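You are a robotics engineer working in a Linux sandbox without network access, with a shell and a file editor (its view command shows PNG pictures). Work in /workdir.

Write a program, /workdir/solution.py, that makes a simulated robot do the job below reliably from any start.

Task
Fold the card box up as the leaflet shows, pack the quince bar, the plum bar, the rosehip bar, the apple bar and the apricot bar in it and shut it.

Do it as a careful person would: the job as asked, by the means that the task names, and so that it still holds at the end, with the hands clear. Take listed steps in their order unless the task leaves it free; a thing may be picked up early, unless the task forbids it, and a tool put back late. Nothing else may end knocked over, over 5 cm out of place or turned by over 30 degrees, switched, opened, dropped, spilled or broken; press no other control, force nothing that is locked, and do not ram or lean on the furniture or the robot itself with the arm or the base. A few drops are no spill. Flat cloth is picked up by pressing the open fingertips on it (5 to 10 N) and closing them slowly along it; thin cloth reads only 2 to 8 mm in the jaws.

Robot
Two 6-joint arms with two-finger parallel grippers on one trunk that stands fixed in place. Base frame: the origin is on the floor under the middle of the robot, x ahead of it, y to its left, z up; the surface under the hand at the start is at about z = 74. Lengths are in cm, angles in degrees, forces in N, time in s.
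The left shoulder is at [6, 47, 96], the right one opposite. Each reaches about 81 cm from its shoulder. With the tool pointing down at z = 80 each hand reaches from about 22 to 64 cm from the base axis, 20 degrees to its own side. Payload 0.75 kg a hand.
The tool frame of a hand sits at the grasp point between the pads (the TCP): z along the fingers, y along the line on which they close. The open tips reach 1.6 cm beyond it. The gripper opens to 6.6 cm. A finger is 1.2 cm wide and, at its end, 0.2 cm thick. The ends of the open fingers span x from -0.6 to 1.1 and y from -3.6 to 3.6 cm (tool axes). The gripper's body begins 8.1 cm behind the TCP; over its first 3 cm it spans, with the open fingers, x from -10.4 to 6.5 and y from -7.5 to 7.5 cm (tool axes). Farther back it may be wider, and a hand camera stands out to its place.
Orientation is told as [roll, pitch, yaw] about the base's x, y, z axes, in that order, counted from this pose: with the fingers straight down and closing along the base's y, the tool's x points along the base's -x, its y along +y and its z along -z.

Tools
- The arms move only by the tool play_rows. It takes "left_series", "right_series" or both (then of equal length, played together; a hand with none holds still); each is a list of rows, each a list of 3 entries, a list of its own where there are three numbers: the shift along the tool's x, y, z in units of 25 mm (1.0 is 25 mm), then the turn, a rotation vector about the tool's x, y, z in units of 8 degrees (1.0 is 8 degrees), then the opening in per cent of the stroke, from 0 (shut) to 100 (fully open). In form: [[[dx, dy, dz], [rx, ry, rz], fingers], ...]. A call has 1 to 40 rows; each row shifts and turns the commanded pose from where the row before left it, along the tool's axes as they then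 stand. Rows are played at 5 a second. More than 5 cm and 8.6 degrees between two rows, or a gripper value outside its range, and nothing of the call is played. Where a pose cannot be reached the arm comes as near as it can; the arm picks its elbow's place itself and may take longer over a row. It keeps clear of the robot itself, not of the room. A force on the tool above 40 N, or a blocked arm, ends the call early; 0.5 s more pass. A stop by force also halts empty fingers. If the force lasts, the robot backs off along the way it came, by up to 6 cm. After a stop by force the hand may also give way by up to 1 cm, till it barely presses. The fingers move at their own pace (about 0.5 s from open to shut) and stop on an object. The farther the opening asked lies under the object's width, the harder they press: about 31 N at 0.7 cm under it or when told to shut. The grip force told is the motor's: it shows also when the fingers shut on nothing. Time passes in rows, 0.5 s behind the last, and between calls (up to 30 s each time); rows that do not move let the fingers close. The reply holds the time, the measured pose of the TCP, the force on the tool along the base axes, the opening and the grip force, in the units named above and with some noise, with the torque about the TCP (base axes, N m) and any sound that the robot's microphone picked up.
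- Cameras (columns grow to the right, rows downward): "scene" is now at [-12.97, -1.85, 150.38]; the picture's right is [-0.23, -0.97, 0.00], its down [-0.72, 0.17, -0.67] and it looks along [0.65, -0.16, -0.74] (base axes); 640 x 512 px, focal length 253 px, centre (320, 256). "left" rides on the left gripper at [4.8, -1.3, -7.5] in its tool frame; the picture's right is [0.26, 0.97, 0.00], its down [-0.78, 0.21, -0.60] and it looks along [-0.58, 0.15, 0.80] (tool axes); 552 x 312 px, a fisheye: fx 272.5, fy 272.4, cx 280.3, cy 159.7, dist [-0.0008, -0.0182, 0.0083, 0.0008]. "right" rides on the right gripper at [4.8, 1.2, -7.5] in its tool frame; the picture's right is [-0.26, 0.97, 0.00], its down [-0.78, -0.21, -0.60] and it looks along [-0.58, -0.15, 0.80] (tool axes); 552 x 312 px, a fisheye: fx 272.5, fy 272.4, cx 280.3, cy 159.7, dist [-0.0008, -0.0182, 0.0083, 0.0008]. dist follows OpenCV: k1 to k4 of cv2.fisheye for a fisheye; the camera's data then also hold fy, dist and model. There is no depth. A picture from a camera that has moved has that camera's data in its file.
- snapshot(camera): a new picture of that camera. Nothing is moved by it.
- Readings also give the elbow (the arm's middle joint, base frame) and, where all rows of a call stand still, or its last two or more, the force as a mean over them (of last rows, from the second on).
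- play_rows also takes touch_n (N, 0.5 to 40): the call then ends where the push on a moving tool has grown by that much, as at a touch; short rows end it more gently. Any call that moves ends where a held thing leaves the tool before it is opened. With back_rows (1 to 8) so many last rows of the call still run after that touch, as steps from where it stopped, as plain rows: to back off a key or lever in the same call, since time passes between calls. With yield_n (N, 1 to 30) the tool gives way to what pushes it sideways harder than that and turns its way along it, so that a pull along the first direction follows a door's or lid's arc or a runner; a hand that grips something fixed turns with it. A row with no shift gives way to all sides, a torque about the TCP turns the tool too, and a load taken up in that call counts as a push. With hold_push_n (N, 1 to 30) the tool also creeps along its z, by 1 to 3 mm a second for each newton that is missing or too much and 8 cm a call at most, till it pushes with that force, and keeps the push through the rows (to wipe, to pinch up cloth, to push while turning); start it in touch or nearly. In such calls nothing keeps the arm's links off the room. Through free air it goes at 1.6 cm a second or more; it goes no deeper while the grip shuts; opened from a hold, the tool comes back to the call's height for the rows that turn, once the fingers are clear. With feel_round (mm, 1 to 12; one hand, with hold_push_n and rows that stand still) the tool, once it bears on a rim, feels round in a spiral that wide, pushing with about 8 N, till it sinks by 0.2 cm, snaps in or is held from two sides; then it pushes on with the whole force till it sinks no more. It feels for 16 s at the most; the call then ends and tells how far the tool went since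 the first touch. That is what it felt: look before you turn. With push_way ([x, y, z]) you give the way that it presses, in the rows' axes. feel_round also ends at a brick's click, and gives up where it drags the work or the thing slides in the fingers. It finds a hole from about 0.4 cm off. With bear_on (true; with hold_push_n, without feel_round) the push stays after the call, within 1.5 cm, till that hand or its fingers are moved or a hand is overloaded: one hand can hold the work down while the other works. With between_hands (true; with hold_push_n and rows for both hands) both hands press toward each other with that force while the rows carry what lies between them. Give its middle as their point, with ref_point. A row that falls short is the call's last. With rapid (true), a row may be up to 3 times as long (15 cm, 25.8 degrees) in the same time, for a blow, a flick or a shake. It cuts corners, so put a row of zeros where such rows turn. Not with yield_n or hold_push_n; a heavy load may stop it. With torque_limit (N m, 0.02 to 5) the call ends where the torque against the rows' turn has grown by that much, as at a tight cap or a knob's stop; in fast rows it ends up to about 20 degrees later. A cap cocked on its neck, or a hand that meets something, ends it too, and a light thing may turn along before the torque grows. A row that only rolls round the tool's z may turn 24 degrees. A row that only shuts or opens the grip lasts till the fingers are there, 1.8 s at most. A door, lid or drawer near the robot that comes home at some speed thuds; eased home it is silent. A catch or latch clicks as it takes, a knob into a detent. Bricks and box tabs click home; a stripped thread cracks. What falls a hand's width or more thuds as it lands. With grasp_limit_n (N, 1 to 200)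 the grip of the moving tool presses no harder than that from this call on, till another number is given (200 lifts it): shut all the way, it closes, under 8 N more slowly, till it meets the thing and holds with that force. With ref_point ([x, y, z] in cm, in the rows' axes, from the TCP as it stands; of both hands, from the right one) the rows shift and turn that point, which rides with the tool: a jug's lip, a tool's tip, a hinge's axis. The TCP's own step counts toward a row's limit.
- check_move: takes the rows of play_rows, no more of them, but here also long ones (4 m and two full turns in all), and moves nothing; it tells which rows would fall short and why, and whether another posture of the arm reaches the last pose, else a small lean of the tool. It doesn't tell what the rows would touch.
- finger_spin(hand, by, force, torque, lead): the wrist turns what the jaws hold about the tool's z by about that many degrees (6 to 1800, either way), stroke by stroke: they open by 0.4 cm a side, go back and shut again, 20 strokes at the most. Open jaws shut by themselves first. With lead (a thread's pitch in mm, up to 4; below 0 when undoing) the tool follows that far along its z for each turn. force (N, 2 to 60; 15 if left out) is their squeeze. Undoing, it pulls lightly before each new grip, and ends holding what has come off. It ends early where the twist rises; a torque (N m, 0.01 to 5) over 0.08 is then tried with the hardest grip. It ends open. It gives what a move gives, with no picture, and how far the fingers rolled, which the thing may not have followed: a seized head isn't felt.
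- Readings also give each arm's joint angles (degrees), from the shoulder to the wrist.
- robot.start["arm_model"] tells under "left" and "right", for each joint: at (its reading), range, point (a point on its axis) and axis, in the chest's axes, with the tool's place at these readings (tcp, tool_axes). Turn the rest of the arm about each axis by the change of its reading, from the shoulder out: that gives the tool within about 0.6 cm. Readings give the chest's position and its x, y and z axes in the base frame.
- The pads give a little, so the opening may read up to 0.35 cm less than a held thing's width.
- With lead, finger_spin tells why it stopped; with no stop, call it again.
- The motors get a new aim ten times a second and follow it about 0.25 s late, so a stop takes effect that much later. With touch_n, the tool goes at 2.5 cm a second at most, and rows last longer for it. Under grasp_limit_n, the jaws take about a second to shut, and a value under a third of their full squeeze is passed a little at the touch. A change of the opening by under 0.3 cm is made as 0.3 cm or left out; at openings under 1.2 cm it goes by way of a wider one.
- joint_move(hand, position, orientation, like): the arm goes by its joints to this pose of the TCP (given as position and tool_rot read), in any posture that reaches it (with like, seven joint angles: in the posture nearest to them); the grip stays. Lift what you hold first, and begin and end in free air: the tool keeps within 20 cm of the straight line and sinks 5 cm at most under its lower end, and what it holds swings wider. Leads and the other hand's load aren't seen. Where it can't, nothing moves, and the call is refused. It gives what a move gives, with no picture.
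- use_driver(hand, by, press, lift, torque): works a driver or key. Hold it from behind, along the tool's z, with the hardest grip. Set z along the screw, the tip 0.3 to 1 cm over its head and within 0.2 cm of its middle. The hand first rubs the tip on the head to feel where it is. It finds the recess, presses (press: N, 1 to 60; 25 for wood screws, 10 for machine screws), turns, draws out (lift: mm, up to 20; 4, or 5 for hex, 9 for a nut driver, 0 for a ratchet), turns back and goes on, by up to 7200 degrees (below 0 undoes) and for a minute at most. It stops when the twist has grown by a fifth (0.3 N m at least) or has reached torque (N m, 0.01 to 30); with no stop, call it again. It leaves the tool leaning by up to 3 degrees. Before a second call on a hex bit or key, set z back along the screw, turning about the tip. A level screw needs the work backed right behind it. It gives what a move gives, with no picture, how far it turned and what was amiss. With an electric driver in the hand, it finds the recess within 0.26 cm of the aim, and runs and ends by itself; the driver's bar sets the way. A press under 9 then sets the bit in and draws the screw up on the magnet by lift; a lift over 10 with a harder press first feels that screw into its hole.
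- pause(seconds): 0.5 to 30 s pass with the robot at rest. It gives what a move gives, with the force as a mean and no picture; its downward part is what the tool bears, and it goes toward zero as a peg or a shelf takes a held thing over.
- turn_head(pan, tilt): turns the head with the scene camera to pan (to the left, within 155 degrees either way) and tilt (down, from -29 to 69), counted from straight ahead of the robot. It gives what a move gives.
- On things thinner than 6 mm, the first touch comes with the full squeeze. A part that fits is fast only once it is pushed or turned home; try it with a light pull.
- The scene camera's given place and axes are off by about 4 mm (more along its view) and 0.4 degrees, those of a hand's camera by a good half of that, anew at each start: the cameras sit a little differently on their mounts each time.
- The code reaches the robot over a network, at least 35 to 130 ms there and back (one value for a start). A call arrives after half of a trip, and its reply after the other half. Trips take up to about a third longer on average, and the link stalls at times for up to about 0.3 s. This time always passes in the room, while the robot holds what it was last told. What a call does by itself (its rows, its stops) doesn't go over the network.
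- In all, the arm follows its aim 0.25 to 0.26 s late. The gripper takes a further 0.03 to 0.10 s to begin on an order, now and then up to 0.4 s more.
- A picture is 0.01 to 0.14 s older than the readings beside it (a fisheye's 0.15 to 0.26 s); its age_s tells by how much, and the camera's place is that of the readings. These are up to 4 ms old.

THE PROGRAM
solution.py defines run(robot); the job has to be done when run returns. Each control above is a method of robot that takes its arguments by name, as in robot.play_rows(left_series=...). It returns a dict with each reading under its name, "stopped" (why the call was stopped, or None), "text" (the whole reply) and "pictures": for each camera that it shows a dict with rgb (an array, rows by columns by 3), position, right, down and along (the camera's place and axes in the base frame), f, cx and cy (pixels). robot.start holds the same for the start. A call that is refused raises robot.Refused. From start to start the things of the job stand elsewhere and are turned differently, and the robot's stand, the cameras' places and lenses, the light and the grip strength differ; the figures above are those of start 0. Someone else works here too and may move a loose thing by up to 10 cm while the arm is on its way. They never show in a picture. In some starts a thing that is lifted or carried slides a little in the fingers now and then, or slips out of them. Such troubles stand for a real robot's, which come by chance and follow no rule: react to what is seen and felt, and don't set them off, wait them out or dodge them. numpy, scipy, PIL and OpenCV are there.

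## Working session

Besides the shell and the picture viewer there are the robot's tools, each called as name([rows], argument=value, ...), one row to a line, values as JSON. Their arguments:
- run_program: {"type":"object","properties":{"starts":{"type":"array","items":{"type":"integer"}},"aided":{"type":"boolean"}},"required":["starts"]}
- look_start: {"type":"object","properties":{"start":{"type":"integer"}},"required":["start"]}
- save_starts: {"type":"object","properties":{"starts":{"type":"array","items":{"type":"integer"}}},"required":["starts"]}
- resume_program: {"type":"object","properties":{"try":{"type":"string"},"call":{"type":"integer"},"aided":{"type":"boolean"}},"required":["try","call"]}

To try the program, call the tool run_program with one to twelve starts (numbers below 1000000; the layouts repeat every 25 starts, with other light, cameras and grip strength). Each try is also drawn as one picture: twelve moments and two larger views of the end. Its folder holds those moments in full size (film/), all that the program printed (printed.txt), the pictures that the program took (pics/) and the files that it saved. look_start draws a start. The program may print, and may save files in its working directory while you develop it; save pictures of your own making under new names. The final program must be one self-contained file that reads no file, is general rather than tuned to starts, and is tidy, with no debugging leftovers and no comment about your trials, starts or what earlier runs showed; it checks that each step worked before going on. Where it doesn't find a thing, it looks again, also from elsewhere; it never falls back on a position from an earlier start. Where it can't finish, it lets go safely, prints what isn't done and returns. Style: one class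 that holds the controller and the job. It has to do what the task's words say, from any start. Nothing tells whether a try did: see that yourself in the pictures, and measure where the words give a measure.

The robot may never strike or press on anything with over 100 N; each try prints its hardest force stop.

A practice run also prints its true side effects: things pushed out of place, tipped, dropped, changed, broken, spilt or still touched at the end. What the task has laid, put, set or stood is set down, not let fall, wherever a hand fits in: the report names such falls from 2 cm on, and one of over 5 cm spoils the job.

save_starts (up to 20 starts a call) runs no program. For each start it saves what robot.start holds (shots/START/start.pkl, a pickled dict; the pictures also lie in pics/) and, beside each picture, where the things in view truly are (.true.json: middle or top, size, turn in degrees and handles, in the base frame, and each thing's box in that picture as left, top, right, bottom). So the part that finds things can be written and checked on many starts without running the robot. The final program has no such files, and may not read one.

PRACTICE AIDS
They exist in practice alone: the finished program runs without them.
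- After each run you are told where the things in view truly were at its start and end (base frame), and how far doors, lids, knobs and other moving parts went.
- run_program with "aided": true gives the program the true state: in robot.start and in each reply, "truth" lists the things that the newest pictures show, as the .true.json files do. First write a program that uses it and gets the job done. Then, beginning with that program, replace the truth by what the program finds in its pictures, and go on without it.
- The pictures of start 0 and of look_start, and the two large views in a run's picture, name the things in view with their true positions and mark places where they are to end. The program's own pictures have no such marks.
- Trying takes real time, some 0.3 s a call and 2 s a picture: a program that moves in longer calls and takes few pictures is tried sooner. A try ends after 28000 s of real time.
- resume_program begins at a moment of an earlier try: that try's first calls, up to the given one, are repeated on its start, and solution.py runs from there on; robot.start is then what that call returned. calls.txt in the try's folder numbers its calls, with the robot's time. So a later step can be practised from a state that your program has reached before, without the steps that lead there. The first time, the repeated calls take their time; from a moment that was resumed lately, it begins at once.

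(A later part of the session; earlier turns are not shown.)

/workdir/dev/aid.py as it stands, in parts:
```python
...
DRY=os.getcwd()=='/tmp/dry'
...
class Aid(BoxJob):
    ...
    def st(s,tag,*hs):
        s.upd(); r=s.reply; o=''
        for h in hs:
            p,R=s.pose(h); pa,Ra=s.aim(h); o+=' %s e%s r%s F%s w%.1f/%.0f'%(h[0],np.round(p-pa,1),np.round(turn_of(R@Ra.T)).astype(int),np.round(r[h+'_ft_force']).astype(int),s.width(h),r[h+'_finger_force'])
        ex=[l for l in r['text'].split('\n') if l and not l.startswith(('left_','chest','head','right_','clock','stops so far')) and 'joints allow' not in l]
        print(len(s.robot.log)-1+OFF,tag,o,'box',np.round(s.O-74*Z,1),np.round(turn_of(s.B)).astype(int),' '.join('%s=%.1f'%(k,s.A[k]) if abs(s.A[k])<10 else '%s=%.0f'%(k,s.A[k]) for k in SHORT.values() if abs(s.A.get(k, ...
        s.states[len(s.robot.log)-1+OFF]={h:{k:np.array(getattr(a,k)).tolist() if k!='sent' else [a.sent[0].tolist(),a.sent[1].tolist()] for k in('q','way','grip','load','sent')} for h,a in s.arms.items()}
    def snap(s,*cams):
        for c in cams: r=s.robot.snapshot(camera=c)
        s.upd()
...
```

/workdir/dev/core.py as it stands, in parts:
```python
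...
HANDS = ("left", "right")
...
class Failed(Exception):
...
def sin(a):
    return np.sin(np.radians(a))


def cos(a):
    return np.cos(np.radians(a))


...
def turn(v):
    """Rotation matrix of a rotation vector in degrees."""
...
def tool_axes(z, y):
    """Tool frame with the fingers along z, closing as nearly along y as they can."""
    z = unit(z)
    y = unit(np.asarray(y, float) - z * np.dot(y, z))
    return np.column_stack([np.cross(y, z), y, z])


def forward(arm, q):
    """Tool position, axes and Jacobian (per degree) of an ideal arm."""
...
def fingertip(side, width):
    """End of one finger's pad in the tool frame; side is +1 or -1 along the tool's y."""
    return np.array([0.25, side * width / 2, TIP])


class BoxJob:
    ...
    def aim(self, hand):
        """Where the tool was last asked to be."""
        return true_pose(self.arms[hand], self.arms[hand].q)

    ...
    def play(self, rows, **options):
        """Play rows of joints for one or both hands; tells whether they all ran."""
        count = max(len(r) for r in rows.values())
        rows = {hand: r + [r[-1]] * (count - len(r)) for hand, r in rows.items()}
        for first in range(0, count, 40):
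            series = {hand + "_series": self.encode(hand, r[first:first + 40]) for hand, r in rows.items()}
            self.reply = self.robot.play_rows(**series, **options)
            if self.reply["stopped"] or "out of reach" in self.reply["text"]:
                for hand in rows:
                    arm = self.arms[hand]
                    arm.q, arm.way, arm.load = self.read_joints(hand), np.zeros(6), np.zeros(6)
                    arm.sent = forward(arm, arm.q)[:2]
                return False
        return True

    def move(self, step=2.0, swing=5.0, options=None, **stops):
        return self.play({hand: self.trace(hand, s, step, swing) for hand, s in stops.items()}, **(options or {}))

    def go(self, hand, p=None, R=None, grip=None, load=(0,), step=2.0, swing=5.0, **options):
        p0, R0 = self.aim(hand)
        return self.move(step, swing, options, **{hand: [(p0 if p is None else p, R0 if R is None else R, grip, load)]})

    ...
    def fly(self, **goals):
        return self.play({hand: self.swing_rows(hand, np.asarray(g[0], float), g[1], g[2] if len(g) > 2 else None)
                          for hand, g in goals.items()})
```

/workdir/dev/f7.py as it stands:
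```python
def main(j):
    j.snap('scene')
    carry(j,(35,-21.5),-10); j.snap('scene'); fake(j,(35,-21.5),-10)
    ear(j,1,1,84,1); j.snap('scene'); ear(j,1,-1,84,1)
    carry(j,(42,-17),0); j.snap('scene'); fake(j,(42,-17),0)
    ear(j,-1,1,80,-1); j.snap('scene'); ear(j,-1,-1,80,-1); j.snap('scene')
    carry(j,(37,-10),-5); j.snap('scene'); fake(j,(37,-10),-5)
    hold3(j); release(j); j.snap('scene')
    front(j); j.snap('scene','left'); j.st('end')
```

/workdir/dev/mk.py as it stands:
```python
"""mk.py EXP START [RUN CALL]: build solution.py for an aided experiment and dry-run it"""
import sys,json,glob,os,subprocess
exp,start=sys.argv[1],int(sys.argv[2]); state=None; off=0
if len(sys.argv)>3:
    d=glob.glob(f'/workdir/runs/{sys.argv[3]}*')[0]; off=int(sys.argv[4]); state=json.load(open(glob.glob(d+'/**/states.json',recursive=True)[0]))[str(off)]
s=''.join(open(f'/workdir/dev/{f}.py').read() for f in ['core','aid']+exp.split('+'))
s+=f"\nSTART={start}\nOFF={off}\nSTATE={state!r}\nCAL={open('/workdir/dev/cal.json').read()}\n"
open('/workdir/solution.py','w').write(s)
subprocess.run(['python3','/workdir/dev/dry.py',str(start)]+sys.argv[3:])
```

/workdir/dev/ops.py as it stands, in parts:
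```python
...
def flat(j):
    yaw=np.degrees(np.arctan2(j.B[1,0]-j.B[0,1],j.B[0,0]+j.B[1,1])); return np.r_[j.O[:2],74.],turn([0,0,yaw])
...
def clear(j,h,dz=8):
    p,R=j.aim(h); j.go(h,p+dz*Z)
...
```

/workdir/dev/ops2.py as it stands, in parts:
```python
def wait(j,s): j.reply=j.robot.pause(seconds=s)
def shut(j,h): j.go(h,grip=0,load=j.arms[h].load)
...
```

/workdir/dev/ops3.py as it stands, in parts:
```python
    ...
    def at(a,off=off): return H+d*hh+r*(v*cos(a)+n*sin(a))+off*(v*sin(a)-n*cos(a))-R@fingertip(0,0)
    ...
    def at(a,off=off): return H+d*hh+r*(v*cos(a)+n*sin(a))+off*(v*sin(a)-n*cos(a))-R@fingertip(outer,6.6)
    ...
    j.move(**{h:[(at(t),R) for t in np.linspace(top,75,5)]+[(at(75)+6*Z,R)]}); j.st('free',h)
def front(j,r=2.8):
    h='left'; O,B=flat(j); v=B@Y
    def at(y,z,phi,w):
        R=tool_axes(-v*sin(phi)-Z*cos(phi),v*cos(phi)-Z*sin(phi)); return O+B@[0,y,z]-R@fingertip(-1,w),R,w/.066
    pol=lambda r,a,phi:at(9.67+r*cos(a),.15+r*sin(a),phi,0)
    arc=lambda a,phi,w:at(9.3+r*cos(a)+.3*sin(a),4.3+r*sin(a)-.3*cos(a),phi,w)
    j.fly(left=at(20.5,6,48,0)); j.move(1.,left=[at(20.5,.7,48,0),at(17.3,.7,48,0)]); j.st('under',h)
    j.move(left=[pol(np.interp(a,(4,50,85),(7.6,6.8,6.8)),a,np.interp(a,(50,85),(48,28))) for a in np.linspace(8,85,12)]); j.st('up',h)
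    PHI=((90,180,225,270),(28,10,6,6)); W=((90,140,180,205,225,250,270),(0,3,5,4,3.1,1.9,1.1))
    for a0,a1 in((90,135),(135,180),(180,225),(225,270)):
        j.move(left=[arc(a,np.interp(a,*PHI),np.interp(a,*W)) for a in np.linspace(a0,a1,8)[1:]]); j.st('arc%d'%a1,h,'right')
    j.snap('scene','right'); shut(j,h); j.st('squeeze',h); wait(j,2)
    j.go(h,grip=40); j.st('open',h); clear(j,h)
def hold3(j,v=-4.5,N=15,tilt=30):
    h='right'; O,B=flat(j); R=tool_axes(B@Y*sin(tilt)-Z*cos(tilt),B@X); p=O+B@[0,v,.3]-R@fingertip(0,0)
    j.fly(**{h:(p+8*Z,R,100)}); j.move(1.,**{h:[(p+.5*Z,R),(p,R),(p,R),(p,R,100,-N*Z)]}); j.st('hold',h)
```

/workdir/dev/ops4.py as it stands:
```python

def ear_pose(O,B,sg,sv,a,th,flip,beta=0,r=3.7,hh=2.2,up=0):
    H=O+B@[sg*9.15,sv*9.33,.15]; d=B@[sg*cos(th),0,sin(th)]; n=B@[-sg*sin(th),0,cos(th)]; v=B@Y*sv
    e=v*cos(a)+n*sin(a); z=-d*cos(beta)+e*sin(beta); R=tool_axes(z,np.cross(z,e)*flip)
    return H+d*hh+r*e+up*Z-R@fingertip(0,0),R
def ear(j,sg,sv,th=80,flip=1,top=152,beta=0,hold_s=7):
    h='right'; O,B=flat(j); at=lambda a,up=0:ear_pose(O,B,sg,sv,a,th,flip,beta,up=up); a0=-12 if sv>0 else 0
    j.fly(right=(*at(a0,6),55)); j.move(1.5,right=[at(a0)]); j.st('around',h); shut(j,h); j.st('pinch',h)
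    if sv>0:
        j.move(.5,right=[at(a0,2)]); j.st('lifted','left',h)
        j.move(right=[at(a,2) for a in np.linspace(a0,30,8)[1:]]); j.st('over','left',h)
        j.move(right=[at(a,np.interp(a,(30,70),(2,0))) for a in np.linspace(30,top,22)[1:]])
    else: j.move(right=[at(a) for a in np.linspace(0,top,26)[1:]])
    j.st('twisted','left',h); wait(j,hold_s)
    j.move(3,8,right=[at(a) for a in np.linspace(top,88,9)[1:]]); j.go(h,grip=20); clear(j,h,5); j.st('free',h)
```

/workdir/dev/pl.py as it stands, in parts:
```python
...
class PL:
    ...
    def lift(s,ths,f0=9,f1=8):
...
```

resume_program(try="040_start13", call=46, aided=true)

```text
start 13: the program crashed; ended at 155 s after 23 calls; force stops 0; side effects: lt box inner is still touched; picture: runs/043_start13/film.png
truly, at the start (base frame, cm): card box middle [39.9, -11.9, 74.1], turned -167.0 degrees; quince bar middle [30.2, 12.1, 74.9], turned -94.0 degrees; card box inside top [40.0, -12.0, 74.3], turned -167.0 degrees; plum bar middle [52.4, 24.4, 74.9], turned -158.0 degrees; rosehip bar middle [45.9, 14.6, 74.9], turned -54.0 degrees; apple bar middle [32.7, 23.3, 74.9], turned -172.0 degrees; apricot bar middle [59.1, -1.7, 74.9], turned -130.0 degrees; card box right front ear middle [26.3, -2.9, 74.1], turned to 0.0 degrees (shut 90.0, open 0.0); card box front wall middle [37.2, -0.5, 74.1], turned to -0.0 degrees (shut 90.0, open 0.0); card box wall top middle [36.7, 1.9, 74.1], turned to 0.0 degrees (shut 90.0, open 0.0); card box right side middle [29.0, -14.5, 74.1], turned to 0.0 degrees (shut 90.0, open 0.0); card box inner wall middle [36.1, 4.1, 74.1], turned to 0.0 degrees (shut 90.0, open 0.0); card box left front ear middle [48.1, 2.3, 74.1], turned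 to 0.0 degrees (shut 90.0, open 0.0); card box right back ear middle [31.7, -25.8, 74.1], turned to 0.0 degrees (shut 90.0, open 0.0); card box left side middle [50.8, -9.3, 74.1], turned to 0.0 degrees (shut 90.0, open 0.0); card box back wall middle [42.6, -23.3, 74.1], turned to -0.0 degrees (shut 90.0, open 0.0)
truly, at the end (base frame, cm): card box middle [36.2, -27.2, 77.1], turned -165.0 degrees; quince bar middle [30.2, 12.1, 74.9], turned -94.0 degrees; card box inside top [36.2, -27.4, 77.2], turned -165.0 degrees; rosehip bar middle [45.8, 14.8, 74.9], turned -53.0 degrees; apple bar middle [32.7, 23.3, 74.9], turned -172.0 degrees; apricot bar middle [59.1, -1.7, 74.9], turned -130.0 degrees; card box inner wall middle [31.3, -12.1, 79.7], turned to 10.7 degrees (shut 90.0, open 0.0); card box wall top middle [32.1, -13.9, 78.5], turned to 4.8 degrees (shut 90.0, open 0.0); card box left back ear middle [48.3, -36.0, 81.2], turned to -1.5 degrees (shut 90.0, open 0.0); card box front wall middle [32.9, -16.0, 77.8], turned to 16.2 degrees (shut 90.0, open 0.0); card box left side middle [45.1, -24.8, 81.5], turned to 63.5 degrees (shut 90.0, open 0.0); card box left front ear middle [40.1, -16.0, 82.2], turned to 78.5 degrees (shut 90.0, open 0.0); card box back wall middle [39.3, -38.5, 76.9], turned to 2.6 degrees (shut 90.0, open 0.0); card box right front ear middle [23.1, -18.6, 76.3], turned to -11.7 degrees (shut 90.0, open 0.0); card box left lid wing middle [51.8, -47.0, 80.2], turned to 0.3 degrees (shut 90.0, open 0.0); card box lid middle [42.1, -49.3, 77.4], turned to 1.4 degrees (shut 90.0, open 0.0)
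truly, parts that move: card box right front ear turns from 90 (shut) to 0 (open) degrees: 0 at the start, -13.4 to 0 on the way, -11.7 at the end; card box front wall turns from 90 (shut) to 0 (open) degrees: -0 at the start, -0 to 18.9 on the way, 16.2 at the end; card box wall top turns from 90 (shut) to 0 (open) degrees: 0 at the start, 0 to 15.1 on the way, 4.8 at the end; card box right side turns from 90 (shut) to 0 (open) degrees: 0 at the start, 0 to 77.3 on the way, 73.9 at the end; card box inner wall turns from 90 (shut) to 0 (open) degrees: 0 at the start, 0 to 22.2 on the way, 10.7 at the end; card box left front ear turns from 90 (shut) to 0 (open) degrees: 0 at the start, -13.4 to 78.6 on the way, 78.5 at the end; card box right back ear turns from 90 (shut) to 0 (open) degrees: 0 at the start, 0 to 0 on the way, 0 at the end; card box left side turns from 90 (shut) to 0 (open) degrees: 0 at the start, 0 to 82.2 on the way, 63.5 at the end
r e[ 0.  -0.3 -1.1] r[-1  1  0] F[  2  -1 -12] w0.2/33 box [ 34.4 -21.6   0.6] [ -1  -3 -11] R=77 L=80 RF=-11 LF=-11 LB=-0.9 F=13 T=13 I=16 B=-1.3
54 over  l e[-1.2 -1.3  0.2] r[ 0  0 -1] F[-8  3  5] w0.2/32 r e[ 0.8 -0.4 -0.3] r[ 0  0 -3] F[21 15 -5] w0.6/33 box [ 34.6 -22.8   0.9] [ 2 -3 -6] R=77 L=79 RF=-10 LF=2.4 LB=-0.9 F=2.9 T=15 I=20 B=2.5
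55 twisted  l e[-4.1 -3.4  0.7] r[-1  2 -2] F[ 1 -2 -2] w0.5/33 r e[0. 0. 0.] r[0 0 0] F[0 0 2] w1.6/33 box [ 35.6 -24.9   0.8] [ 4  0 10] R=74 L=76 RF=-10 LF=2.6 LB=-0.9 F=2.9 T=14 I=21 B=3.2 stopped in row 18 (right hand): the arm was blocked; the commanded pose is now the measured one
59 free  r e[-0.  -0.4 -1.3] r[-1  1  0] F[  1   1 -12] w1.7/15 box [ 37.3 -25.8   3.1] [  3 -19  16] R=74 L=60 RF=-9.3 LF=4.4 LB=-0.9 F=3.5 T=12 I=18 B=3.2
62 around  r e[-0.   1.2 -0. ] r[1 0 1] F[-2  2  8] w3.7/0 box [ 38.5 -26.4   2.1] [ 7 -4 23] R=74 L=53 RF=-11 LF=79 LB=-3.7 F=14 T=5.9 I=12 B=3.1 LW=0.3
63 pinch  r e[ 0.3  0.6 -0.1] r[1 0 0] F[3 3 7] w0.0/26 box [ 37.4 -26.8   2.2] [ 7 -5 20] R=74 L=55 RF=-11 LF=78 LB=-3.8 F=14 T=5.5 I=12 B=3.1 LW=0.3
65 twisted  l e[-5.7 -6.   3.1] r[-5  4 -1] F[0 2 0] w0.5/32 r e[ 0.3 -0.3 -0. ] r[0 0 0] F[-12  -8   5] w0.0/26 box [ 37.1 -26.6   1.9] [ 6 -5 20] R=74 L=60 RF=-12 LF=78 LB=-1.5 F=19 T=4.6 I=9.4 B=3.2 LW=0.3
69 free  r e[ 0.2  0.2 -0.4] r[0 0 0] F[-1  0 -6] w1.3/0 box [ 36.2 -27.2   2.9] [  3 -15  15] R=74 L=64 RF=-12 LF=78 LB=-1.5 F=16 T=4.8 I=11 B=2.6 LW=0.3
Traceback (most recent call last):
  File "solution.py", line 287, in run
    try: main(j)
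         ~~~~^^^
  File "solution.py", line 415, in main
    carry(j,(42,-17),0); j.snap('scene'); fake(j,(42,-17),0)
    ~~~~~^^^^^^^^^^^^^^
  File "solution.py", line 309, in carry
    j.move(1.5,4,left=[(p+Z,R),(O1+D@(p-O)+Z,D@R),(O1+D@(p-O),D@R)]); j.st('carried','left')
    ~~~~~~^^^^^^^^^^^^^^^^^^^^^^^^^^^^^^^^^^^^^^^^^^^^^^^^^^^^^^^^^^
  File "solution.py", line 213, in move
    return self.play({hand: self.trace(hand, s, step, swing) for hand, s in stops.items()}, **(options or {}))
                            ~~~~~~~~~~^^^^^^^^^^^^^^^^^^^^^^
  File "solution.py", line 177, in trace
    raise Failed(f"the {hand} hand cannot reach {np.round(p, 1)}")
<run_path>.Failed: the left hand cannot reach [49.7  2.9 78. ]
```

```bash
cd /workdir; head -5 runs/043*/printed.txt | cut -c1-240; python3 - <<'E'
import cv2,glob,numpy as np
from PIL import Image
f=sorted(glob.glob('/workdir/runs/043*/film/*.png')); print(f)
E
```

```text
48 carried  l e[ 0.1 -0.1  0.1] r[0 0 0] F[-9 10  7] w0.2/33 box [ 34.7 -21.1   0.1] [  0   0 -10] R=77 L=77 RF=-13 LF=-13 LB=-0.9 F=18 T=12 I=12
51 around  r e[-0.2  0.3  0.1] r[0 0 0] F[3 2 4] w3.6/0 box [ 34.7 -21.3   0.1] [  0   0 -10] R=77 L=77 RF=-13 LF=-13 LB=-0.9 F=18 T=12 I=12
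52 pinch  r e[ 0.1 -0.2  0. ] r[0 1 0] F[-12 -11   5] w0.2/34 box [ 34.5 -21.4   0. ] [  0   0 -10] R=77 L=82 RF=-13 LF=-13 LB=-0.9 F=17 T=12 I=12
53 lifted  l e[-0.1 -0.4  0.1] r[0 0 0] F[-8 10  6] w0.2/33 r e[ 0.  -0.3 -1.1] r[-1  1  0] F[  2  -1 -12] w0.2/33 box [ 34.4 -21.6   0.6] [ -1  -3 -11] R=77 L=80 RF=-11 LF=-11 LB=-0.9 F=13 T=13 I=16 B=-1.3
54 over  l e[-1.2 -1.3  0.2] r[ 0  0 -1] F[-8  3  5] w0.2/32 r e[ 0.8 -0.4 -0.3] r[ 0  0 -3] F[21 15 -5] w0.6/33 box [ 34.6 -22.8   0.9] [ 2 -3 -6] R=77 L=79 RF=-10 LF=2.4 LB=-0.9 F=2.9 T=15 I=20 B=2.5
['/workdir/runs/043_start13/film/00_90s.png', '/workdir/runs/043_start13/film/01_92s.png', '/workdir/runs/043_start13/film/02_93s.png', '/workdir/runs/043_start13/film/03_100s.png', '/workdir/runs/043_start13/film/04_107s.png', '/workdir/runs/043_start13/film/05_119s.png', '/workdir/runs/043_start13/film/06_119s.png', '/workdir/runs/043_start13/film/07_123s.png', '/workdir/runs/043_start13/film/08_130s.png', '/workdir/runs/043_start13/film/09_140s.png', '/workdir/runs/043_start13/film/10_150s.png', '/workdir/runs/043_start13/film/11_155s.png']
```

```bash
cd /workdir; python3 - <<'E'
s=open('dev/core.py').read()
s=s.replace("""                for hand in rows:
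                    arm = self.arms[hand]
                    arm.q, arm.way""","""                for hand in HANDS if self.reply["stopped"] else rows:
                    arm = self.arms[hand]
                    arm.q, arm.way""")
open('dev/core.py','w').write(s)
s=open('dev/ops4.py').read()
a=s.index("    if sv>0:"); b=s.index("    else: j.move")
s=s[:a]+"""    if sv>0:
        pl,Rl=j.aim('left'); low=pl-1.1*Z
        j.move(.3,right=[(*at(a0,1.6),0,7*Z)],left=[(low,Rl,0,-6*Z)]); j.st('lifted','left',h)
        j.move(right=[(*at(a,1.6),0,7*Z) for a in np.linspace(a0,30,8)[1:]]); j.st('over','left',h)
        if not DRY and j.A['LF' if sg>0 else 'RF']<10: raise Failed('blocked')
        j.move(right=[at(a,np.interp(a,(30,70),(1.6,0))) for a in np.linspace(30,top,22)[1:]],left=[(low+.6*Z,Rl)])
"""+s[b:]
s=s.replace("clear(j,h,5); j.st('free',h)","clear(j,h,5)\n    if sv>0: j.go('left',pl)\n    j.st('free',h)")
open('dev/ops4.py','w').write(s)
s=open('dev/aid.py').read()
s=s.replace("    try: main(j)\n","    try: main(j)\n    except Failed as e:\n        if DRY: raise\n        print('FAILED',e)\n")
open('dev/aid.py','w').write(s)
E
python3 dev/mk.py ops+ops2+ops3+ops4+f7 13 040 46 | head -1
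```

```text
dry ok 35 lines {'left': 56.5, 'leftq5': 34, 'right': 56.9, 'rightq5': 22}
```

resume_program(try="040_start13", call=46, aided=true)

```text
start 13: the program ran to its end; ended at 261 s after 72 calls; force stops 0; side effects: lt box is still touched; picture: runs/044_start13/film.png
truly, at the start (base frame, cm): card box middle [39.9, -11.9, 74.1], turned -167.0 degrees; quince bar middle [30.2, 12.1, 74.9], turned -94.0 degrees; card box inside top [40.0, -12.0, 74.3], turned -167.0 degrees; plum bar middle [52.4, 24.4, 74.9], turned -158.0 degrees; rosehip bar middle [45.9, 14.6, 74.9], turned -54.0 degrees; apple bar middle [32.7, 23.3, 74.9], turned -172.0 degrees; apricot bar middle [59.1, -1.7, 74.9], turned -130.0 degrees; card box right front ear middle [26.3, -2.9, 74.1], turned to 0.0 degrees (shut 90.0, open 0.0); card box front wall middle [37.2, -0.5, 74.1], turned to -0.0 degrees (shut 90.0, open 0.0); card box wall top middle [36.7, 1.9, 74.1], turned to 0.0 degrees (shut 90.0, open 0.0); card box right side middle [29.0, -14.5, 74.1], turned to 0.0 degrees (shut 90.0, open 0.0); card box inner wall middle [36.1, 4.1, 74.1], turned to 0.0 degrees (shut 90.0, open 0.0); card box left front ear middle [48.1, 2.3, 74.1], turned to 0.0 degrees (shut 90.0, open 0.0); card box right back ear middle [31.7, -25.8, 74.1], turned to 0.0 degrees (shut 90.0, open 0.0); card box left side middle [50.8, -9.3, 74.1], turned to 0.0 degrees (shut 90.0, open 0.0); card box back wall middle [42.6, -23.3, 74.1], turned to -0.0 degrees (shut 90.0, open 0.0)
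truly, at the end (base frame, cm): card box middle [37.1, -10.8, 74.1], turned 175.0 degrees; quince bar middle [30.2, 12.1, 74.9], turned -94.0 degrees; card box inside top [37.1, -10.9, 74.3], turned 175.0 degrees; plum bar middle [52.4, 24.4, 74.9], turned -158.0 degrees; rosehip bar middle [45.8, 14.8, 74.9], turned -53.0 degrees; apple bar middle [32.7, 23.3, 74.9], turned -172.0 degrees; apricot bar middle [59.1, -1.7, 74.9], turned -130.0 degrees; card box inner wall middle [38.1, 0.8, 79.6], turned to 70.3 degrees (shut 90.0, open 0.0); card box back wall middle [36.2, -22.4, 74.2], turned to 0.1 degrees (shut 90.0, open 0.0); card box right back ear middle [29.2, -19.5, 76.6], turned to 88.6 degrees (shut 90.0, open 0.0); card box left back ear middle [43.6, -20.7, 76.6], turned to 87.8 degrees (shut 90.0, open 0.0); card box front wall middle [38.0, 0.2, 75.7], turned to 50.6 degrees (shut 90.0, open 0.0); card box left front ear middle [44.8, -1.9, 76.6], turned to 87.9 degrees (shut 90.0, open 0.0); card box left side middle [46.6, -11.5, 76.2], turned to 79.9 degrees (shut 90.0, open 0.0); card box right side middle [27.6, -10.0, 76.2], turned to 79.8 degrees (shut 90.0, open 0.0); card box right front ear middle [30.9, -0.8, 76.6], turned to 88.0 degrees (shut 90.0, open 0.0)
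truly, parts that move: card box right front ear turns from 90 (shut) to 0 (open) degrees: 0 at the start, -13.4 to 150.4 on the way, 88 at the end; card box front wall turns from 90 (shut) to 0 (open) degrees: -0 at the start, -22.5 to 92.7 on the way, 50.6 at the end; card box wall top turns from 90 (shut) to 0 (open) degrees: 0 at the start, 0 to 14.6 on the way, 1.4 at the end; card box right side turns from 90 (shut) to 0 (open) degrees: 0 at the start, 0 to 84.1 on the way, 79.8 at the end; card box inner wall turns from 90 (shut) to 0 (open) degrees: 0 at the start, 0 to 123.5 on the way, 70.3 at the end; card box left front ear turns from 90 (shut) to 0 (open) degrees: 0 at the start, -13.7 to 151.2 on the way, 87.9 at the end; card box right back ear turns from 90 (shut) to 0 (open) degrees: 0 at the start, -0.7 to 152.1 on the way, 88.6 at the end; card box left side turns from 90 (shut) to 0 (open) degrees: 0 at the start, 0 to 84.3 on the way, 79.9 at the end
F=3.8 T=3.7 I=34 B=0.9 Lid=0.4 LW=0.3
91 twisted  l e[ 0.3  0.5 -0.4] r[1 0 0] F[ 3 -2 -4] w0.2/33 r e[0.2 0.1 0.1] r[1 0 0] F[4 2 2] w0.2/33 box [ 42.1 -16.8   0.3] [ 1  0 -2] R=81 L=80 RF=87 LF=87 RB=152 LB=88 F=7.0 T=3.7 I=31 Lid=0.4 LW=0.3
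95 free  r e[0.2 0.4 0.2] r[1 0 0] F[-3  0 -7] w1.3/0 box [ 42.  -16.8   0.4] [ 1  0 -2] R=80 L=80 RF=87 LF=87 RB=89 LB=88 F=6.5 T=3.4 I=31 B=0.5 Lid=0.4 LW=0.3
97 carried  l e[ 0.3 -0.3  0.2] r[0 0 0] F[-5  4  6] w0.2/33 box [ 37.  -10.7   0.6] [ 3  0 -5] R=80 L=80 RF=87 LF=87 RB=89 LB=88 F=4.8 T=2.7 I=32 B=1.9 Lid=0.9 LW=0.3
100 hold  r e[0.2 0.6 0.4] r[ 0 -1  1] F[-3  0 15] w6.6/0 box [ 37.1 -10.7   0.2] [ 1  0 -5] R=80 L=80 RF=87 LF=87 RB=89 LB=88 F=13 T=2.2 I=26 B=0.9 Lid=0.9 LW=0.3
102 released  l e[ 0.1 -0.2 -0.1] r[0 0 0] F[-2  1 -6] w2.0/0 box [ 37.1 -10.8   0. ] [ 0  0 -5] R=80 L=80 RF=87 LF=87 RB=89 LB=88 F=1.1 T=1.3 I=27 Lid=0.9 LW=0.3
105 under  l e[ 0.2 -0.1  0. ] r[0 0 0] F[-8  7  5] w0.0/26 box [ 37.1 -10.8   0. ] [ 0  0 -5] R=80 L=80 RF=87 LF=87 RB=89 LB=88 F=0.7 T=1.4 I=28 Lid=0.9 LW=0.3
106 up  l e[ 0.6  0.3 -0.1] r[0 0 1] F[-8 12  4] w0.0/26 box [ 37.1 -10.8   0. ] [ 0  0 -5] R=80 L=80 RF=87 LF=87 RB=89 LB=88 F=63 T=8.6 I=44 Lid=0.9 LW=0.3
107 arc135  l e[ 0.6 -0.   0.4] r[0 0 0] F[-8 12  4] w2.7/0 r e[0.2 0.5 0.3] r[ 0 -1  2] F[-2 -1 16] w6.6/0 box [ 37.1 -10.8   0. ] [ 0  0 -5] R=80 L=80 RF=89 LF=89 RB=89 LB=88 F=88 T=7.8 I=43 Lid=0.9 LW=0.3
108 arc180  l e[ 0.6 -0.4  0.7] r[-1  0  0] F[-6 10  7] w5.0/0 r e[0.2 0.5 0.3] r[ 0 -1  2] F[-3 -2 16] w6.6/0 box [ 37.1 -10.8   0. ] [ 0  0 -5] R=80 L=80 RF=104 LF=104 RB=89 LB=88 F=93 T=14 I=67 Lid=0.9 LW=0.3
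109 arc225  l e[ 0.6 -0.6  1.1] r[-1 -1  0] F[-8 14  8] w3.1/0 r e[0.2 0.5 0.3] r[ 0 -1  2] F[-2 -1 15] w6.6/0 box [ 37.1 -10.8   0. ] [ 0  0 -5] R=80 L=80 RF=92 LF=92 RB=89 LB=88 F=91 T=12 I=104 Lid=0.9 LW=0.3
110 arc270  l e[ 0.5 -1.1  1.9] r[-2 -1  0] F[  8 -11   9] w2.2/27 r e[0.2 0.6 0.3] r[ 0 -1  2] F[-1 -1 15] w6.6/0 box [ 37.1 -10.8   0. ] [ 0  0 -5] R=82 L=80 RF=90 LF=90 RB=89 LB=88 F=90 T=11 I=116 Lid=0.9 LW=0.3
113 squeeze  l e[ 0.5 -0.9  1.9] r[-2 -1  0] F[ 4 -8 10] w1.9/29 box [ 37.1 -10.8   0. ] [ 0  0 -5] R=83 L=83 RF=90 LF=90 RB=89 LB=88 F=90 T=14 I=119 Lid=0.9 LW=0.3
115 open  l e[ 0.5 -0.8  1.7] r[-2 -1  0] F[ 4 -6  7] w2.7/0 box [ 37.1 -10.8   0. ] [ 0  0 -5] R=84 L=84 RF=89 LF=90 RB=89 LB=88 F=89 T=8.6 I=122 Lid=0.9 LW=0.3
118 end  box [ 37.1 -10.8   0. ] [ 0  0 -5] R=80 L=80 RF=88 LF=88 RB=89 LB=88 F=51 T=8.6 I=70 Lid=0.9 LW=0.3
```

```bash
cd /workdir
python3 - <<'E'
s=open('dev/ops4.py').read()
a=s.index("    if sv>0:"); b=s.index("    else: j.move")
s=s[:a]+"""    if sv>0:
        pl,Rl=j.aim('left')
        def both(t,a):
            piv=O+B@[0,-9.66,0]; D=turn(B@X*15*t); F,T,I=np.array([18,11,12])*(1-t)+np.array([-9,3,5])*t; chain=lambda F,T:np.array([0,9.67+4.1*cos(F)+.68*cos(F+T),4.1*sin(F)+.68*sin(F+T)])
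            R=turn(B@X*(15*t+F+T+I-41))@Rl; tip=pl+Rl@fingertip(0,0)+piv+D@(O+B@chain(F,T)-piv)-O-B@chain(18,11)
            return (tip-R@fingertip(0,0),R,0,-6*t*Z),(*ear_pose(piv+D@(O-piv),D@B,sg,sv,a,th,flip,beta),0,6*t*Z)
        def run(ts,As):
            L,Rr=zip(*[both(t,a) for t,a in zip(ts,As)]); j.move(3,8,left=L,right=Rr)
        run(np.linspace(0,1,9)[1:],[a0]*8); j.st('lifted','left',h)
        run([1]*7,np.linspace(a0,30,8)[1:]); j.st('over','left',h)
        if not DRY and j.A['LF' if sg>0 else 'RF']<10: raise Failed('blocked')
        run(np.interp(np.arange(21),(0,4,16),(1,1,0)),np.linspace(30,top,22)[1:])
"""+s[b:]
s=s.replace("    if sv>0: j.go('left',pl)\n","")
open('dev/ops4.py','w').write(s)
s=open('dev/ops3.py').read()
a=s.index("def front(j"); b=s.index("def hold3")
s=s[:a]+"""def front(j,rho=3.0,N=9):
    h='left'; O,B=flat(j); v=B@Y
    def at(y,z,phi,w,load=(0,)):
        R=tool_axes(-v*sin(phi)-Z*cos(phi),v*cos(phi)-Z*sin(phi)); return O+B@[0,y,z]-R@fingertip(-1,w),R,w/.066,load
    pol=lambda r,a,phi:at(9.67+r*cos(a),.15+r*sin(a),phi,0,(-v*sin(a)+Z*cos(a))*3)
    def arc(a,phi,w):
        t=np.interp(a,(90,120,190,230),(90,105,170,180)); n=np.array([-sin(a),cos(a)])
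        p=np.array([9.67,4.25])+.68*np.array([cos(t),sin(t)])+rho*np.array([cos(a),sin(a)])-n*np.interp(a,(90,180,270),(.35,.2,.15))
        return at(*p,phi,w,(v*n[0]*(a<180)+Z*n[1])*np.interp(a,(90,115),(4,N)))
    j.fly(left=at(20.5,6,48,0)[:3]); j.move(1.,left=[at(20.5,.7,48,0),at(17.3,.7,48,0)]); j.st('under',h)
    j.move(left=[pol(np.interp(a,(4,50,85),(7.6,7.2,7.6)),a,np.interp(a,(50,85),(48,28))) for a in np.linspace(8,85,12)]); j.st('up',h)
    PHI=((90,180,225,270),(28,10,6,6)); W=((90,140,180,205,225,250,270),(0,3,5,4.2,3.3,2.1,1.1))
    for a0,a1 in((90,120),(120,150),(150,180),(180,210),(210,240),(240,270)):
        j.move(left=[arc(a,np.interp(a,*PHI),np.interp(a,*W)) for a in np.linspace(a0,a1,6)[1:]]); j.st('arc%d'%a1,h)
    j.snap('scene','right'); shut(j,h); j.st('squeeze',h); wait(j,2)
    j.go(h,grip=40); j.st('open',h); clear(j,h)
"""+s[b:]
open('dev/ops3.py','w').write(s)
E
sed -i "s/hold3(j);/hold3(j,-2.5,20);/" dev/f7.py; python3 dev/mk.py ops+ops2+ops3+ops4+f7 13 040 46
```

```text
dry ok 37 lines {'left': 56.5, 'leftq5': 35, 'right': 56.9, 'rightq5': 22}
  WARN hands @main:429/ear:409 2.0
  WARN hands @main:429/ear:424 1.7
```

resume_program(try="040_start13", call=46, aided=true)

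```text
start 13: the program ran to its end; ended at 249 s after 70 calls; force stops 0; side effects: lt box is still touched; picture: runs/045_start13/film.png
truly, at the start (base frame, cm): card box middle [39.9, -11.9, 74.1], turned -167.0 degrees; quince bar middle [30.2, 12.1, 74.9], turned -94.0 degrees; card box inside top [40.0, -12.0, 74.3], turned -167.0 degrees; plum bar middle [52.4, 24.4, 74.9], turned -158.0 degrees; rosehip bar middle [45.9, 14.6, 74.9], turned -54.0 degrees; apple bar middle [32.7, 23.3, 74.9], turned -172.0 degrees; apricot bar middle [59.1, -1.7, 74.9], turned -130.0 degrees; card box right front ear middle [26.3, -2.9, 74.1], turned to 0.0 degrees (shut 90.0, open 0.0); card box front wall middle [37.2, -0.5, 74.1], turned to -0.0 degrees (shut 90.0, open 0.0); card box wall top middle [36.7, 1.9, 74.1], turned to 0.0 degrees (shut 90.0, open 0.0); card box right side middle [29.0, -14.5, 74.1], turned to 0.0 degrees (shut 90.0, open 0.0); card box inner wall middle [36.1, 4.1, 74.1], turned to 0.0 degrees (shut 90.0, open 0.0); card box left front ear middle [48.1, 2.3, 74.1], turned to 0.0 degrees (shut 90.0, open 0.0); card box right back ear middle [31.7, -25.8, 74.1], turned to 0.0 degrees (shut 90.0, open 0.0); card box left side middle [50.8, -9.3, 74.1], turned to 0.0 degrees (shut 90.0, open 0.0); card box back wall middle [42.6, -23.3, 74.1], turned to -0.0 degrees (shut 90.0, open 0.0)
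truly, at the end (base frame, cm): card box middle [36.9, -10.1, 74.1], turned 175.0 degrees; quince bar middle [30.2, 12.1, 74.9], turned -94.0 degrees; card box inside top [36.9, -10.3, 74.3], turned 175.0 degrees; plum bar middle [52.4, 24.4, 74.9], turned -158.0 degrees; rosehip bar middle [45.8, 14.8, 74.9], turned -53.0 degrees; apple bar middle [32.7, 23.3, 74.9], turned -172.0 degrees; apricot bar middle [59.1, -1.7, 74.9], turned -130.0 degrees; card box back wall middle [35.8, -21.8, 74.1], turned to 0.0 degrees (shut 90.0, open 0.0); card box right back ear middle [28.8, -18.8, 76.6], turned to 88.0 degrees (shut 90.0, open 0.0); card box left back ear middle [43.2, -20.1, 76.6], turned to 87.4 degrees (shut 90.0, open 0.0); card box left side middle [46.3, -11.0, 76.2], turned to 79.8 degrees (shut 90.0, open 0.0); card box right side middle [27.4, -9.3, 76.2], turned to 79.8 degrees (shut 90.0, open 0.0); card box left front ear middle [44.7, -1.3, 76.6], turned to 87.2 degrees (shut 90.0, open 0.0); card box front wall middle [37.9, 1.6, 74.1], turned to -0.0 degrees (shut 90.0, open 0.0); card box right front ear middle [30.7, -0.1, 76.6], turned to 86.9 degrees (shut 90.0, open 0.0); card box wall top middle [38.1, 3.9, 74.2], turned to 0.6 degrees (shut 90.0, open 0.0)
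truly, parts that move: card box right front ear turns from 90 (shut) to 0 (open) degrees: 0 at the start, -13.4 to 151.6 on the way, 86.9 at the end; card box front wall turns from 90 (shut) to 0 (open) degrees: -0 at the start, -17.8 to 18.8 on the way, -0 at the end; card box wall top turns from 90 (shut) to 0 (open) degrees: 0 at the start, 0 to 13.5 on the way, 0.6 at the end; card box right side turns from 90 (shut) to 0 (open) degrees: 0 at the start, 0 to 81.7 on the way, 79.8 at the end; card box inner wall turns from 90 (shut) to 0 (open) degrees: 0 at the start, 0 to 13.8 on the way, 0.8 at the end; card box left front ear turns from 90 (shut) to 0 (open) degrees: 0 at the start, -13.5 to 151.3 on the way, 87.2 at the end; card box right back ear turns from 90 (shut) to 0 (open) degrees: 0 at the start, -1 to 152.3 on the way, 88 at the end; card box left side turns from 90 (shut) to 0 (open) degrees: 0 at the start, 0 to 86.6 on the way, 79.8 at the end
d  l e[ 0.5 -0.2 -0. ] r[0 0 0] F[-2  3  2] w0.2/33 r e[ 0.3 -0.2  0.1] r[0 0 0] F[6 1 5] w0.2/33 box [ 41.8 -17.    0. ] [ 0  0 -1] R=80 L=80 RF=87 LF=87 RB=152 LB=87 F=16 T=12 I=12 RW=0.4 LW=0.3
91 free  r e[0.1 0.3 0.3] r[1 0 0] F[ 0  1 -7] w1.3/0 box [ 41.6 -17.1   0.1] [ 0  0 -1] R=80 L=80 RF=87 LF=87 RB=88 LB=87 F=16 T=12 I=12 RW=0.4 LW=0.3
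93 carried  l e[ 0.3 -0.4  0.3] r[0 0 0] F[-6  3  6] w0.2/33 box [ 36.8 -10.1   0.1] [ 1  0 -5] R=80 L=80 RF=87 LF=87 RB=88 LB=87 F=15 T=12 I=12 B=0.9 RW=0.4 LW=0.3
96 hold  r e[0.2 0.5 0.3] r[ 0 -1  1] F[-2 -1 19] w6.6/0 box [ 36.9 -10.1   0. ] [ 0  0 -5] R=80 L=80 RF=87 LF=87 RB=88 LB=87 F=19 T=11 I=11 RW=0.4 LW=1.5
98 released  l e[ 0.1 -0.2 -0.1] r[0 0 0] F[ 0  1 -7] w2.0/0 box [ 36.9 -10.1   0. ] [ 0  0 -5] R=80 L=80 RF=87 LF=87 RB=88 LB=87 T=0.6 I=0.8 RW=0.4 LW=1.5
101 under  l e[ 0.2 -0.3  0.1] r[0 0 0] F[-7  6  6] w0.0/26 box [ 36.9 -10.1   0. ] [ 0  0 -5] R=80 L=80 RF=87 LF=87 RB=88 LB=87 T=0.6 I=0.8 RW=0.4 LW=1.5
102 up  l e[-1.1 -1.3  0.3] r[-1  1  0] F[-8 11  2] w0.0/26 box [ 36.9 -10.1   0. ] [ 0  0 -5] R=80 L=80 RF=87 LF=87 RB=88 LB=87 T=0.6 I=0.8 RW=0.4 LW=1.5
103 arc120  l e[-2.8 -2.4 -0.1] r[-2  2 -2] F[-8 12  2] w1.8/0 box [ 36.9 -10.1   0. ] [ 0  0 -5] R=80 L=80 RF=87 LF=87 RB=88 LB=87 T=0.6 I=0.8 RW=0.4 LW=1.5
104 arc150  l e[-1.8 -1.1 -1. ] r[ 0  1 -1] F[-9 14  2] w3.5/0 box [ 36.9 -10.1   0. ] [ 0  0 -5] R=80 L=80 RF=87 LF=87 RB=88 LB=87 T=0.6 I=0.8 RW=0.4 LW=1.5
105 arc180  l e[-0.4  0.5 -1.6] r[ 2  1 -1] F[-8 11  2] w5.0/0 box [ 36.9 -10.1   0. ] [ 0  0 -5] R=80 L=80 RF=87 LF=87 RB=88 LB=87 T=0.6 I=0.8 RW=0.4 LW=1.5
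106 arc210  l e[-0.1  0.6 -1.4] r[2 1 0] F[-10  15   2] w3.9/0 box [ 36.9 -10.1   0. ] [ 0  0 -5] R=80 L=80 RF=87 LF=87 RB=88 LB=87 T=0.6 I=0.8 RW=0.4 LW=1.5
107 arc240  l e[-0.1  0.3 -1.2] r[2 0 0] F[ 5 -7  0] w2.6/0 box [ 36.9 -10.1   0. ] [ 0  0 -5] R=80 L=80 RF=87 LF=87 RB=88 LB=87 T=0.6 I=0.8 RW=0.4 LW=1.5
108 arc270  l e[-0.  -0.  -0.7] r[1 0 0] F[ 10 -16  -5] w1.1/0 box [ 36.9 -10.1   0. ] [ 0  0 -5] R=80 L=80 RF=87 LF=87 RB=88 LB=87 T=0.6 I=0.8 RW=0.4 LW=1.5
111 squeeze  l e[-0.  -0.  -0.7] r[1 0 0] F[ 11 -15  -6] w0.0/26 box [ 36.9 -10.1   0. ] [ 0  0 -5] R=80 L=80 RF=87 LF=87 RB=88 LB=87 T=0.6 I=0.8 RW=0.4 LW=1.5
113 open  l e[-0.   0.  -0.6] r[1 0 0] F[ 10 -16  -6] w2.6/0 box [ 36.9 -10.1   0. ] [ 0  0 -5] R=80 L=80 RF=87 LF=87 RB=88 LB=87 T=0.6 I=0.8 RW=0.4 LW=1.5
116 end  box [ 36.9 -10.1   0. ] [ 0  0 -5] R=80 L=80 RF=87 LF=87 RB=88 LB=87 T=0.6 I=0.8 RW=0.4 LW=1.5
```

```bash
cd /workdir; grep -E "lifted|over|twisted" runs/045*/printed.txt | cut -c1-230
```

```text
53 lifted  l e[-0.2  0.2 -1.2] r[ 2 -2 -2] F[-7  8  9] w0.2/33 r e[-0.3  0.5 -0.2] r[1 1 0] F[15 12 -8] w0.2/33 box [ 34.  -21.3   2.7] [ 10  -4 -12] R=77 L=79 RF=-10 LF=-10 LB=-0.6 F=-14 T=8.3 I=11 B=3.0
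54 over  l e[-0.1  0.3 -1.3] r[ 2 -2 -2] F[-7  4  8] w0.2/33 r e[-0.4  0.6 -0.1] r[1 1 0] F[15 10 -8] w0.2/34 box [ 34.1 -21.3   2.7] [  9  -4 -12] R=77 L=80 RF=-10 LF=31 LB=-0.7 F=-13 T=8.3 I=11 B=3.0
55 twisted  l e[ 0.4 -0.  -0.1] r[0 0 0] F[-9 11  5] w0.2/32 r e[ 0.2 -0.2  0.2] r[0 0 0] F[-12 -10   4] w0.2/33 box [ 35.2 -21.2   0.1] [  1   0 -10] R=77 L=87 RF=-11 LF=151 LB=-1.2 F=13 T=14 I=14 B=0.6
65 twisted  l e[ 0.5 -0.1 -0.1] r[0 0 0] F[-1  5  4] w0.2/33 r e[ 0.  -0.5 -0.1] r[0 1 1] F[-10 -10   0] w0.2/33 box [ 35.1 -21.3   0.1] [  0   0 -10] R=77 L=81 RF=-12 LF=87 LB=150 F=14 T=13 I=13 LW=0.3
75 lifted  l e[-0.4 -0.  -0.9] r[ 2  0 -1] F[-4  0  9] w0.2/33 r e[-0.3  0.4  0.1] r[0 0 0] F[ 6 14 -9] w0.2/33 box [ 41.2 -17.4   2.9] [12  2  0] R=79 L=80 RF=-12 LF=87 RB=-0.6 LB=87 F=-16 T=8.2 I=11 B=0.8 LW=0.3
76 over  l e[-0.4  0.  -0.9] r[ 2  0 -1] F[-4  2  8] w0.2/33 r e[-0.2  0.4  0.5] r[1 0 0] F[ -8 -10  -4] w0.2/33 box [ 41.2 -17.3   3.2] [12  3  0] R=78 L=80 RF=30 LF=87 RB=-0.6 LB=87 F=-18 T=8.8 I=12 B=3.1 LW=0.3
77 twisted  l e[ 0.3 -0.2  0. ] r[0 0 0] F[-10   9   6] w0.2/33 r e[ 0.4 -0.1  0.2] r[0 0 0] F[ 9  9 -2] w0.2/33 box [ 41.7 -17.1   0.2] [ 1  0 -1] R=82 L=80 RF=152 LF=87 RB=-1.0 LB=87 F=13 T=13 I=14 B=0.9 LW=0.3
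87 twisted  l e[ 0.5 -0.2 -0. ] r[0 0 0] F[-2  3  2] w0.2/33 r e[ 0.3 -0.2  0.1] r[0 0 0] F[6 1 5] w0.2/33 box [ 41.8 -17.    0. ] [ 0  0 -1] R=80 L=80 RF=87 LF=87 RB=152 LB=87 F=16 T=12 I=12 RW=0.4 LW=0.3
```

```bash
cd /workdir; python3 - <<'E'
s=open('dev/ops3.py').read()
s=s.replace("""    j.fly(left=at(20.5,6,48,0)[:3]); j.move(1.,left=[at(20.5,.7,48,0),at(17.3,.7,48,0)]); j.st('under',h)
    j.move(left=[pol(np.interp(a,(4,50,85),(7.6,7.2,7.6)),a,np.interp(a,(50,85),(48,28))) for a in np.linspace(8,85,12)]); j.st('up',h)""",
"""    pl,Rl=j.aim(h); chain=lambda F,T:B@[0,4.1*cos(F)+.68*cos(F+T),4.1*sin(F)+.68*sin(F+T)]; S=[]
    for t in np.linspace(0,1,10)[1:]:
        F,T,I=np.array([18,11,12])*(1-t)+np.array([70,7,7])*t; R=turn(B@X*(F+T+I-41))@Rl
        S.append((pl+Rl@fingertip(0,0)+chain(F,T)-chain(18,11)-R@fingertip(0,0),R))
    j.move(left=S); j.st('raised',h); wait(j,4)
    j.move(2,8,left=S[-2:3:-1]); j.go(h,grip=30); p,R=j.aim(h)
    j.move(left=[(p-R[:,2]*5.5,R),at(21,6,45,0),at(19.5,2,45,0),pol(7.3,15,45)]); j.st('under',h)
    j.move(left=[pol(np.interp(a,(50,85),(7.3,7.6)),a,np.interp(a,(50,85),(45,28))) for a in np.linspace(20,85,10)]); j.st('up',h)""")
open('dev/ops3.py','w').write(s)
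E
sed -i 's/np.array(\[-9,3,5\])/np.array([-5,3,5])/' dev/ops4.py
cat > dev/f8.py <<'E'
def main(j):
    j.snap('scene'); front(j); j.snap('scene','left'); j.st('end')
E
python3 dev/mk.py ops+ops2+ops3+ops4+f8 13 045 96
```

```text
dry ok 13 lines {'left': 56.6, 'leftq5': 31}
```

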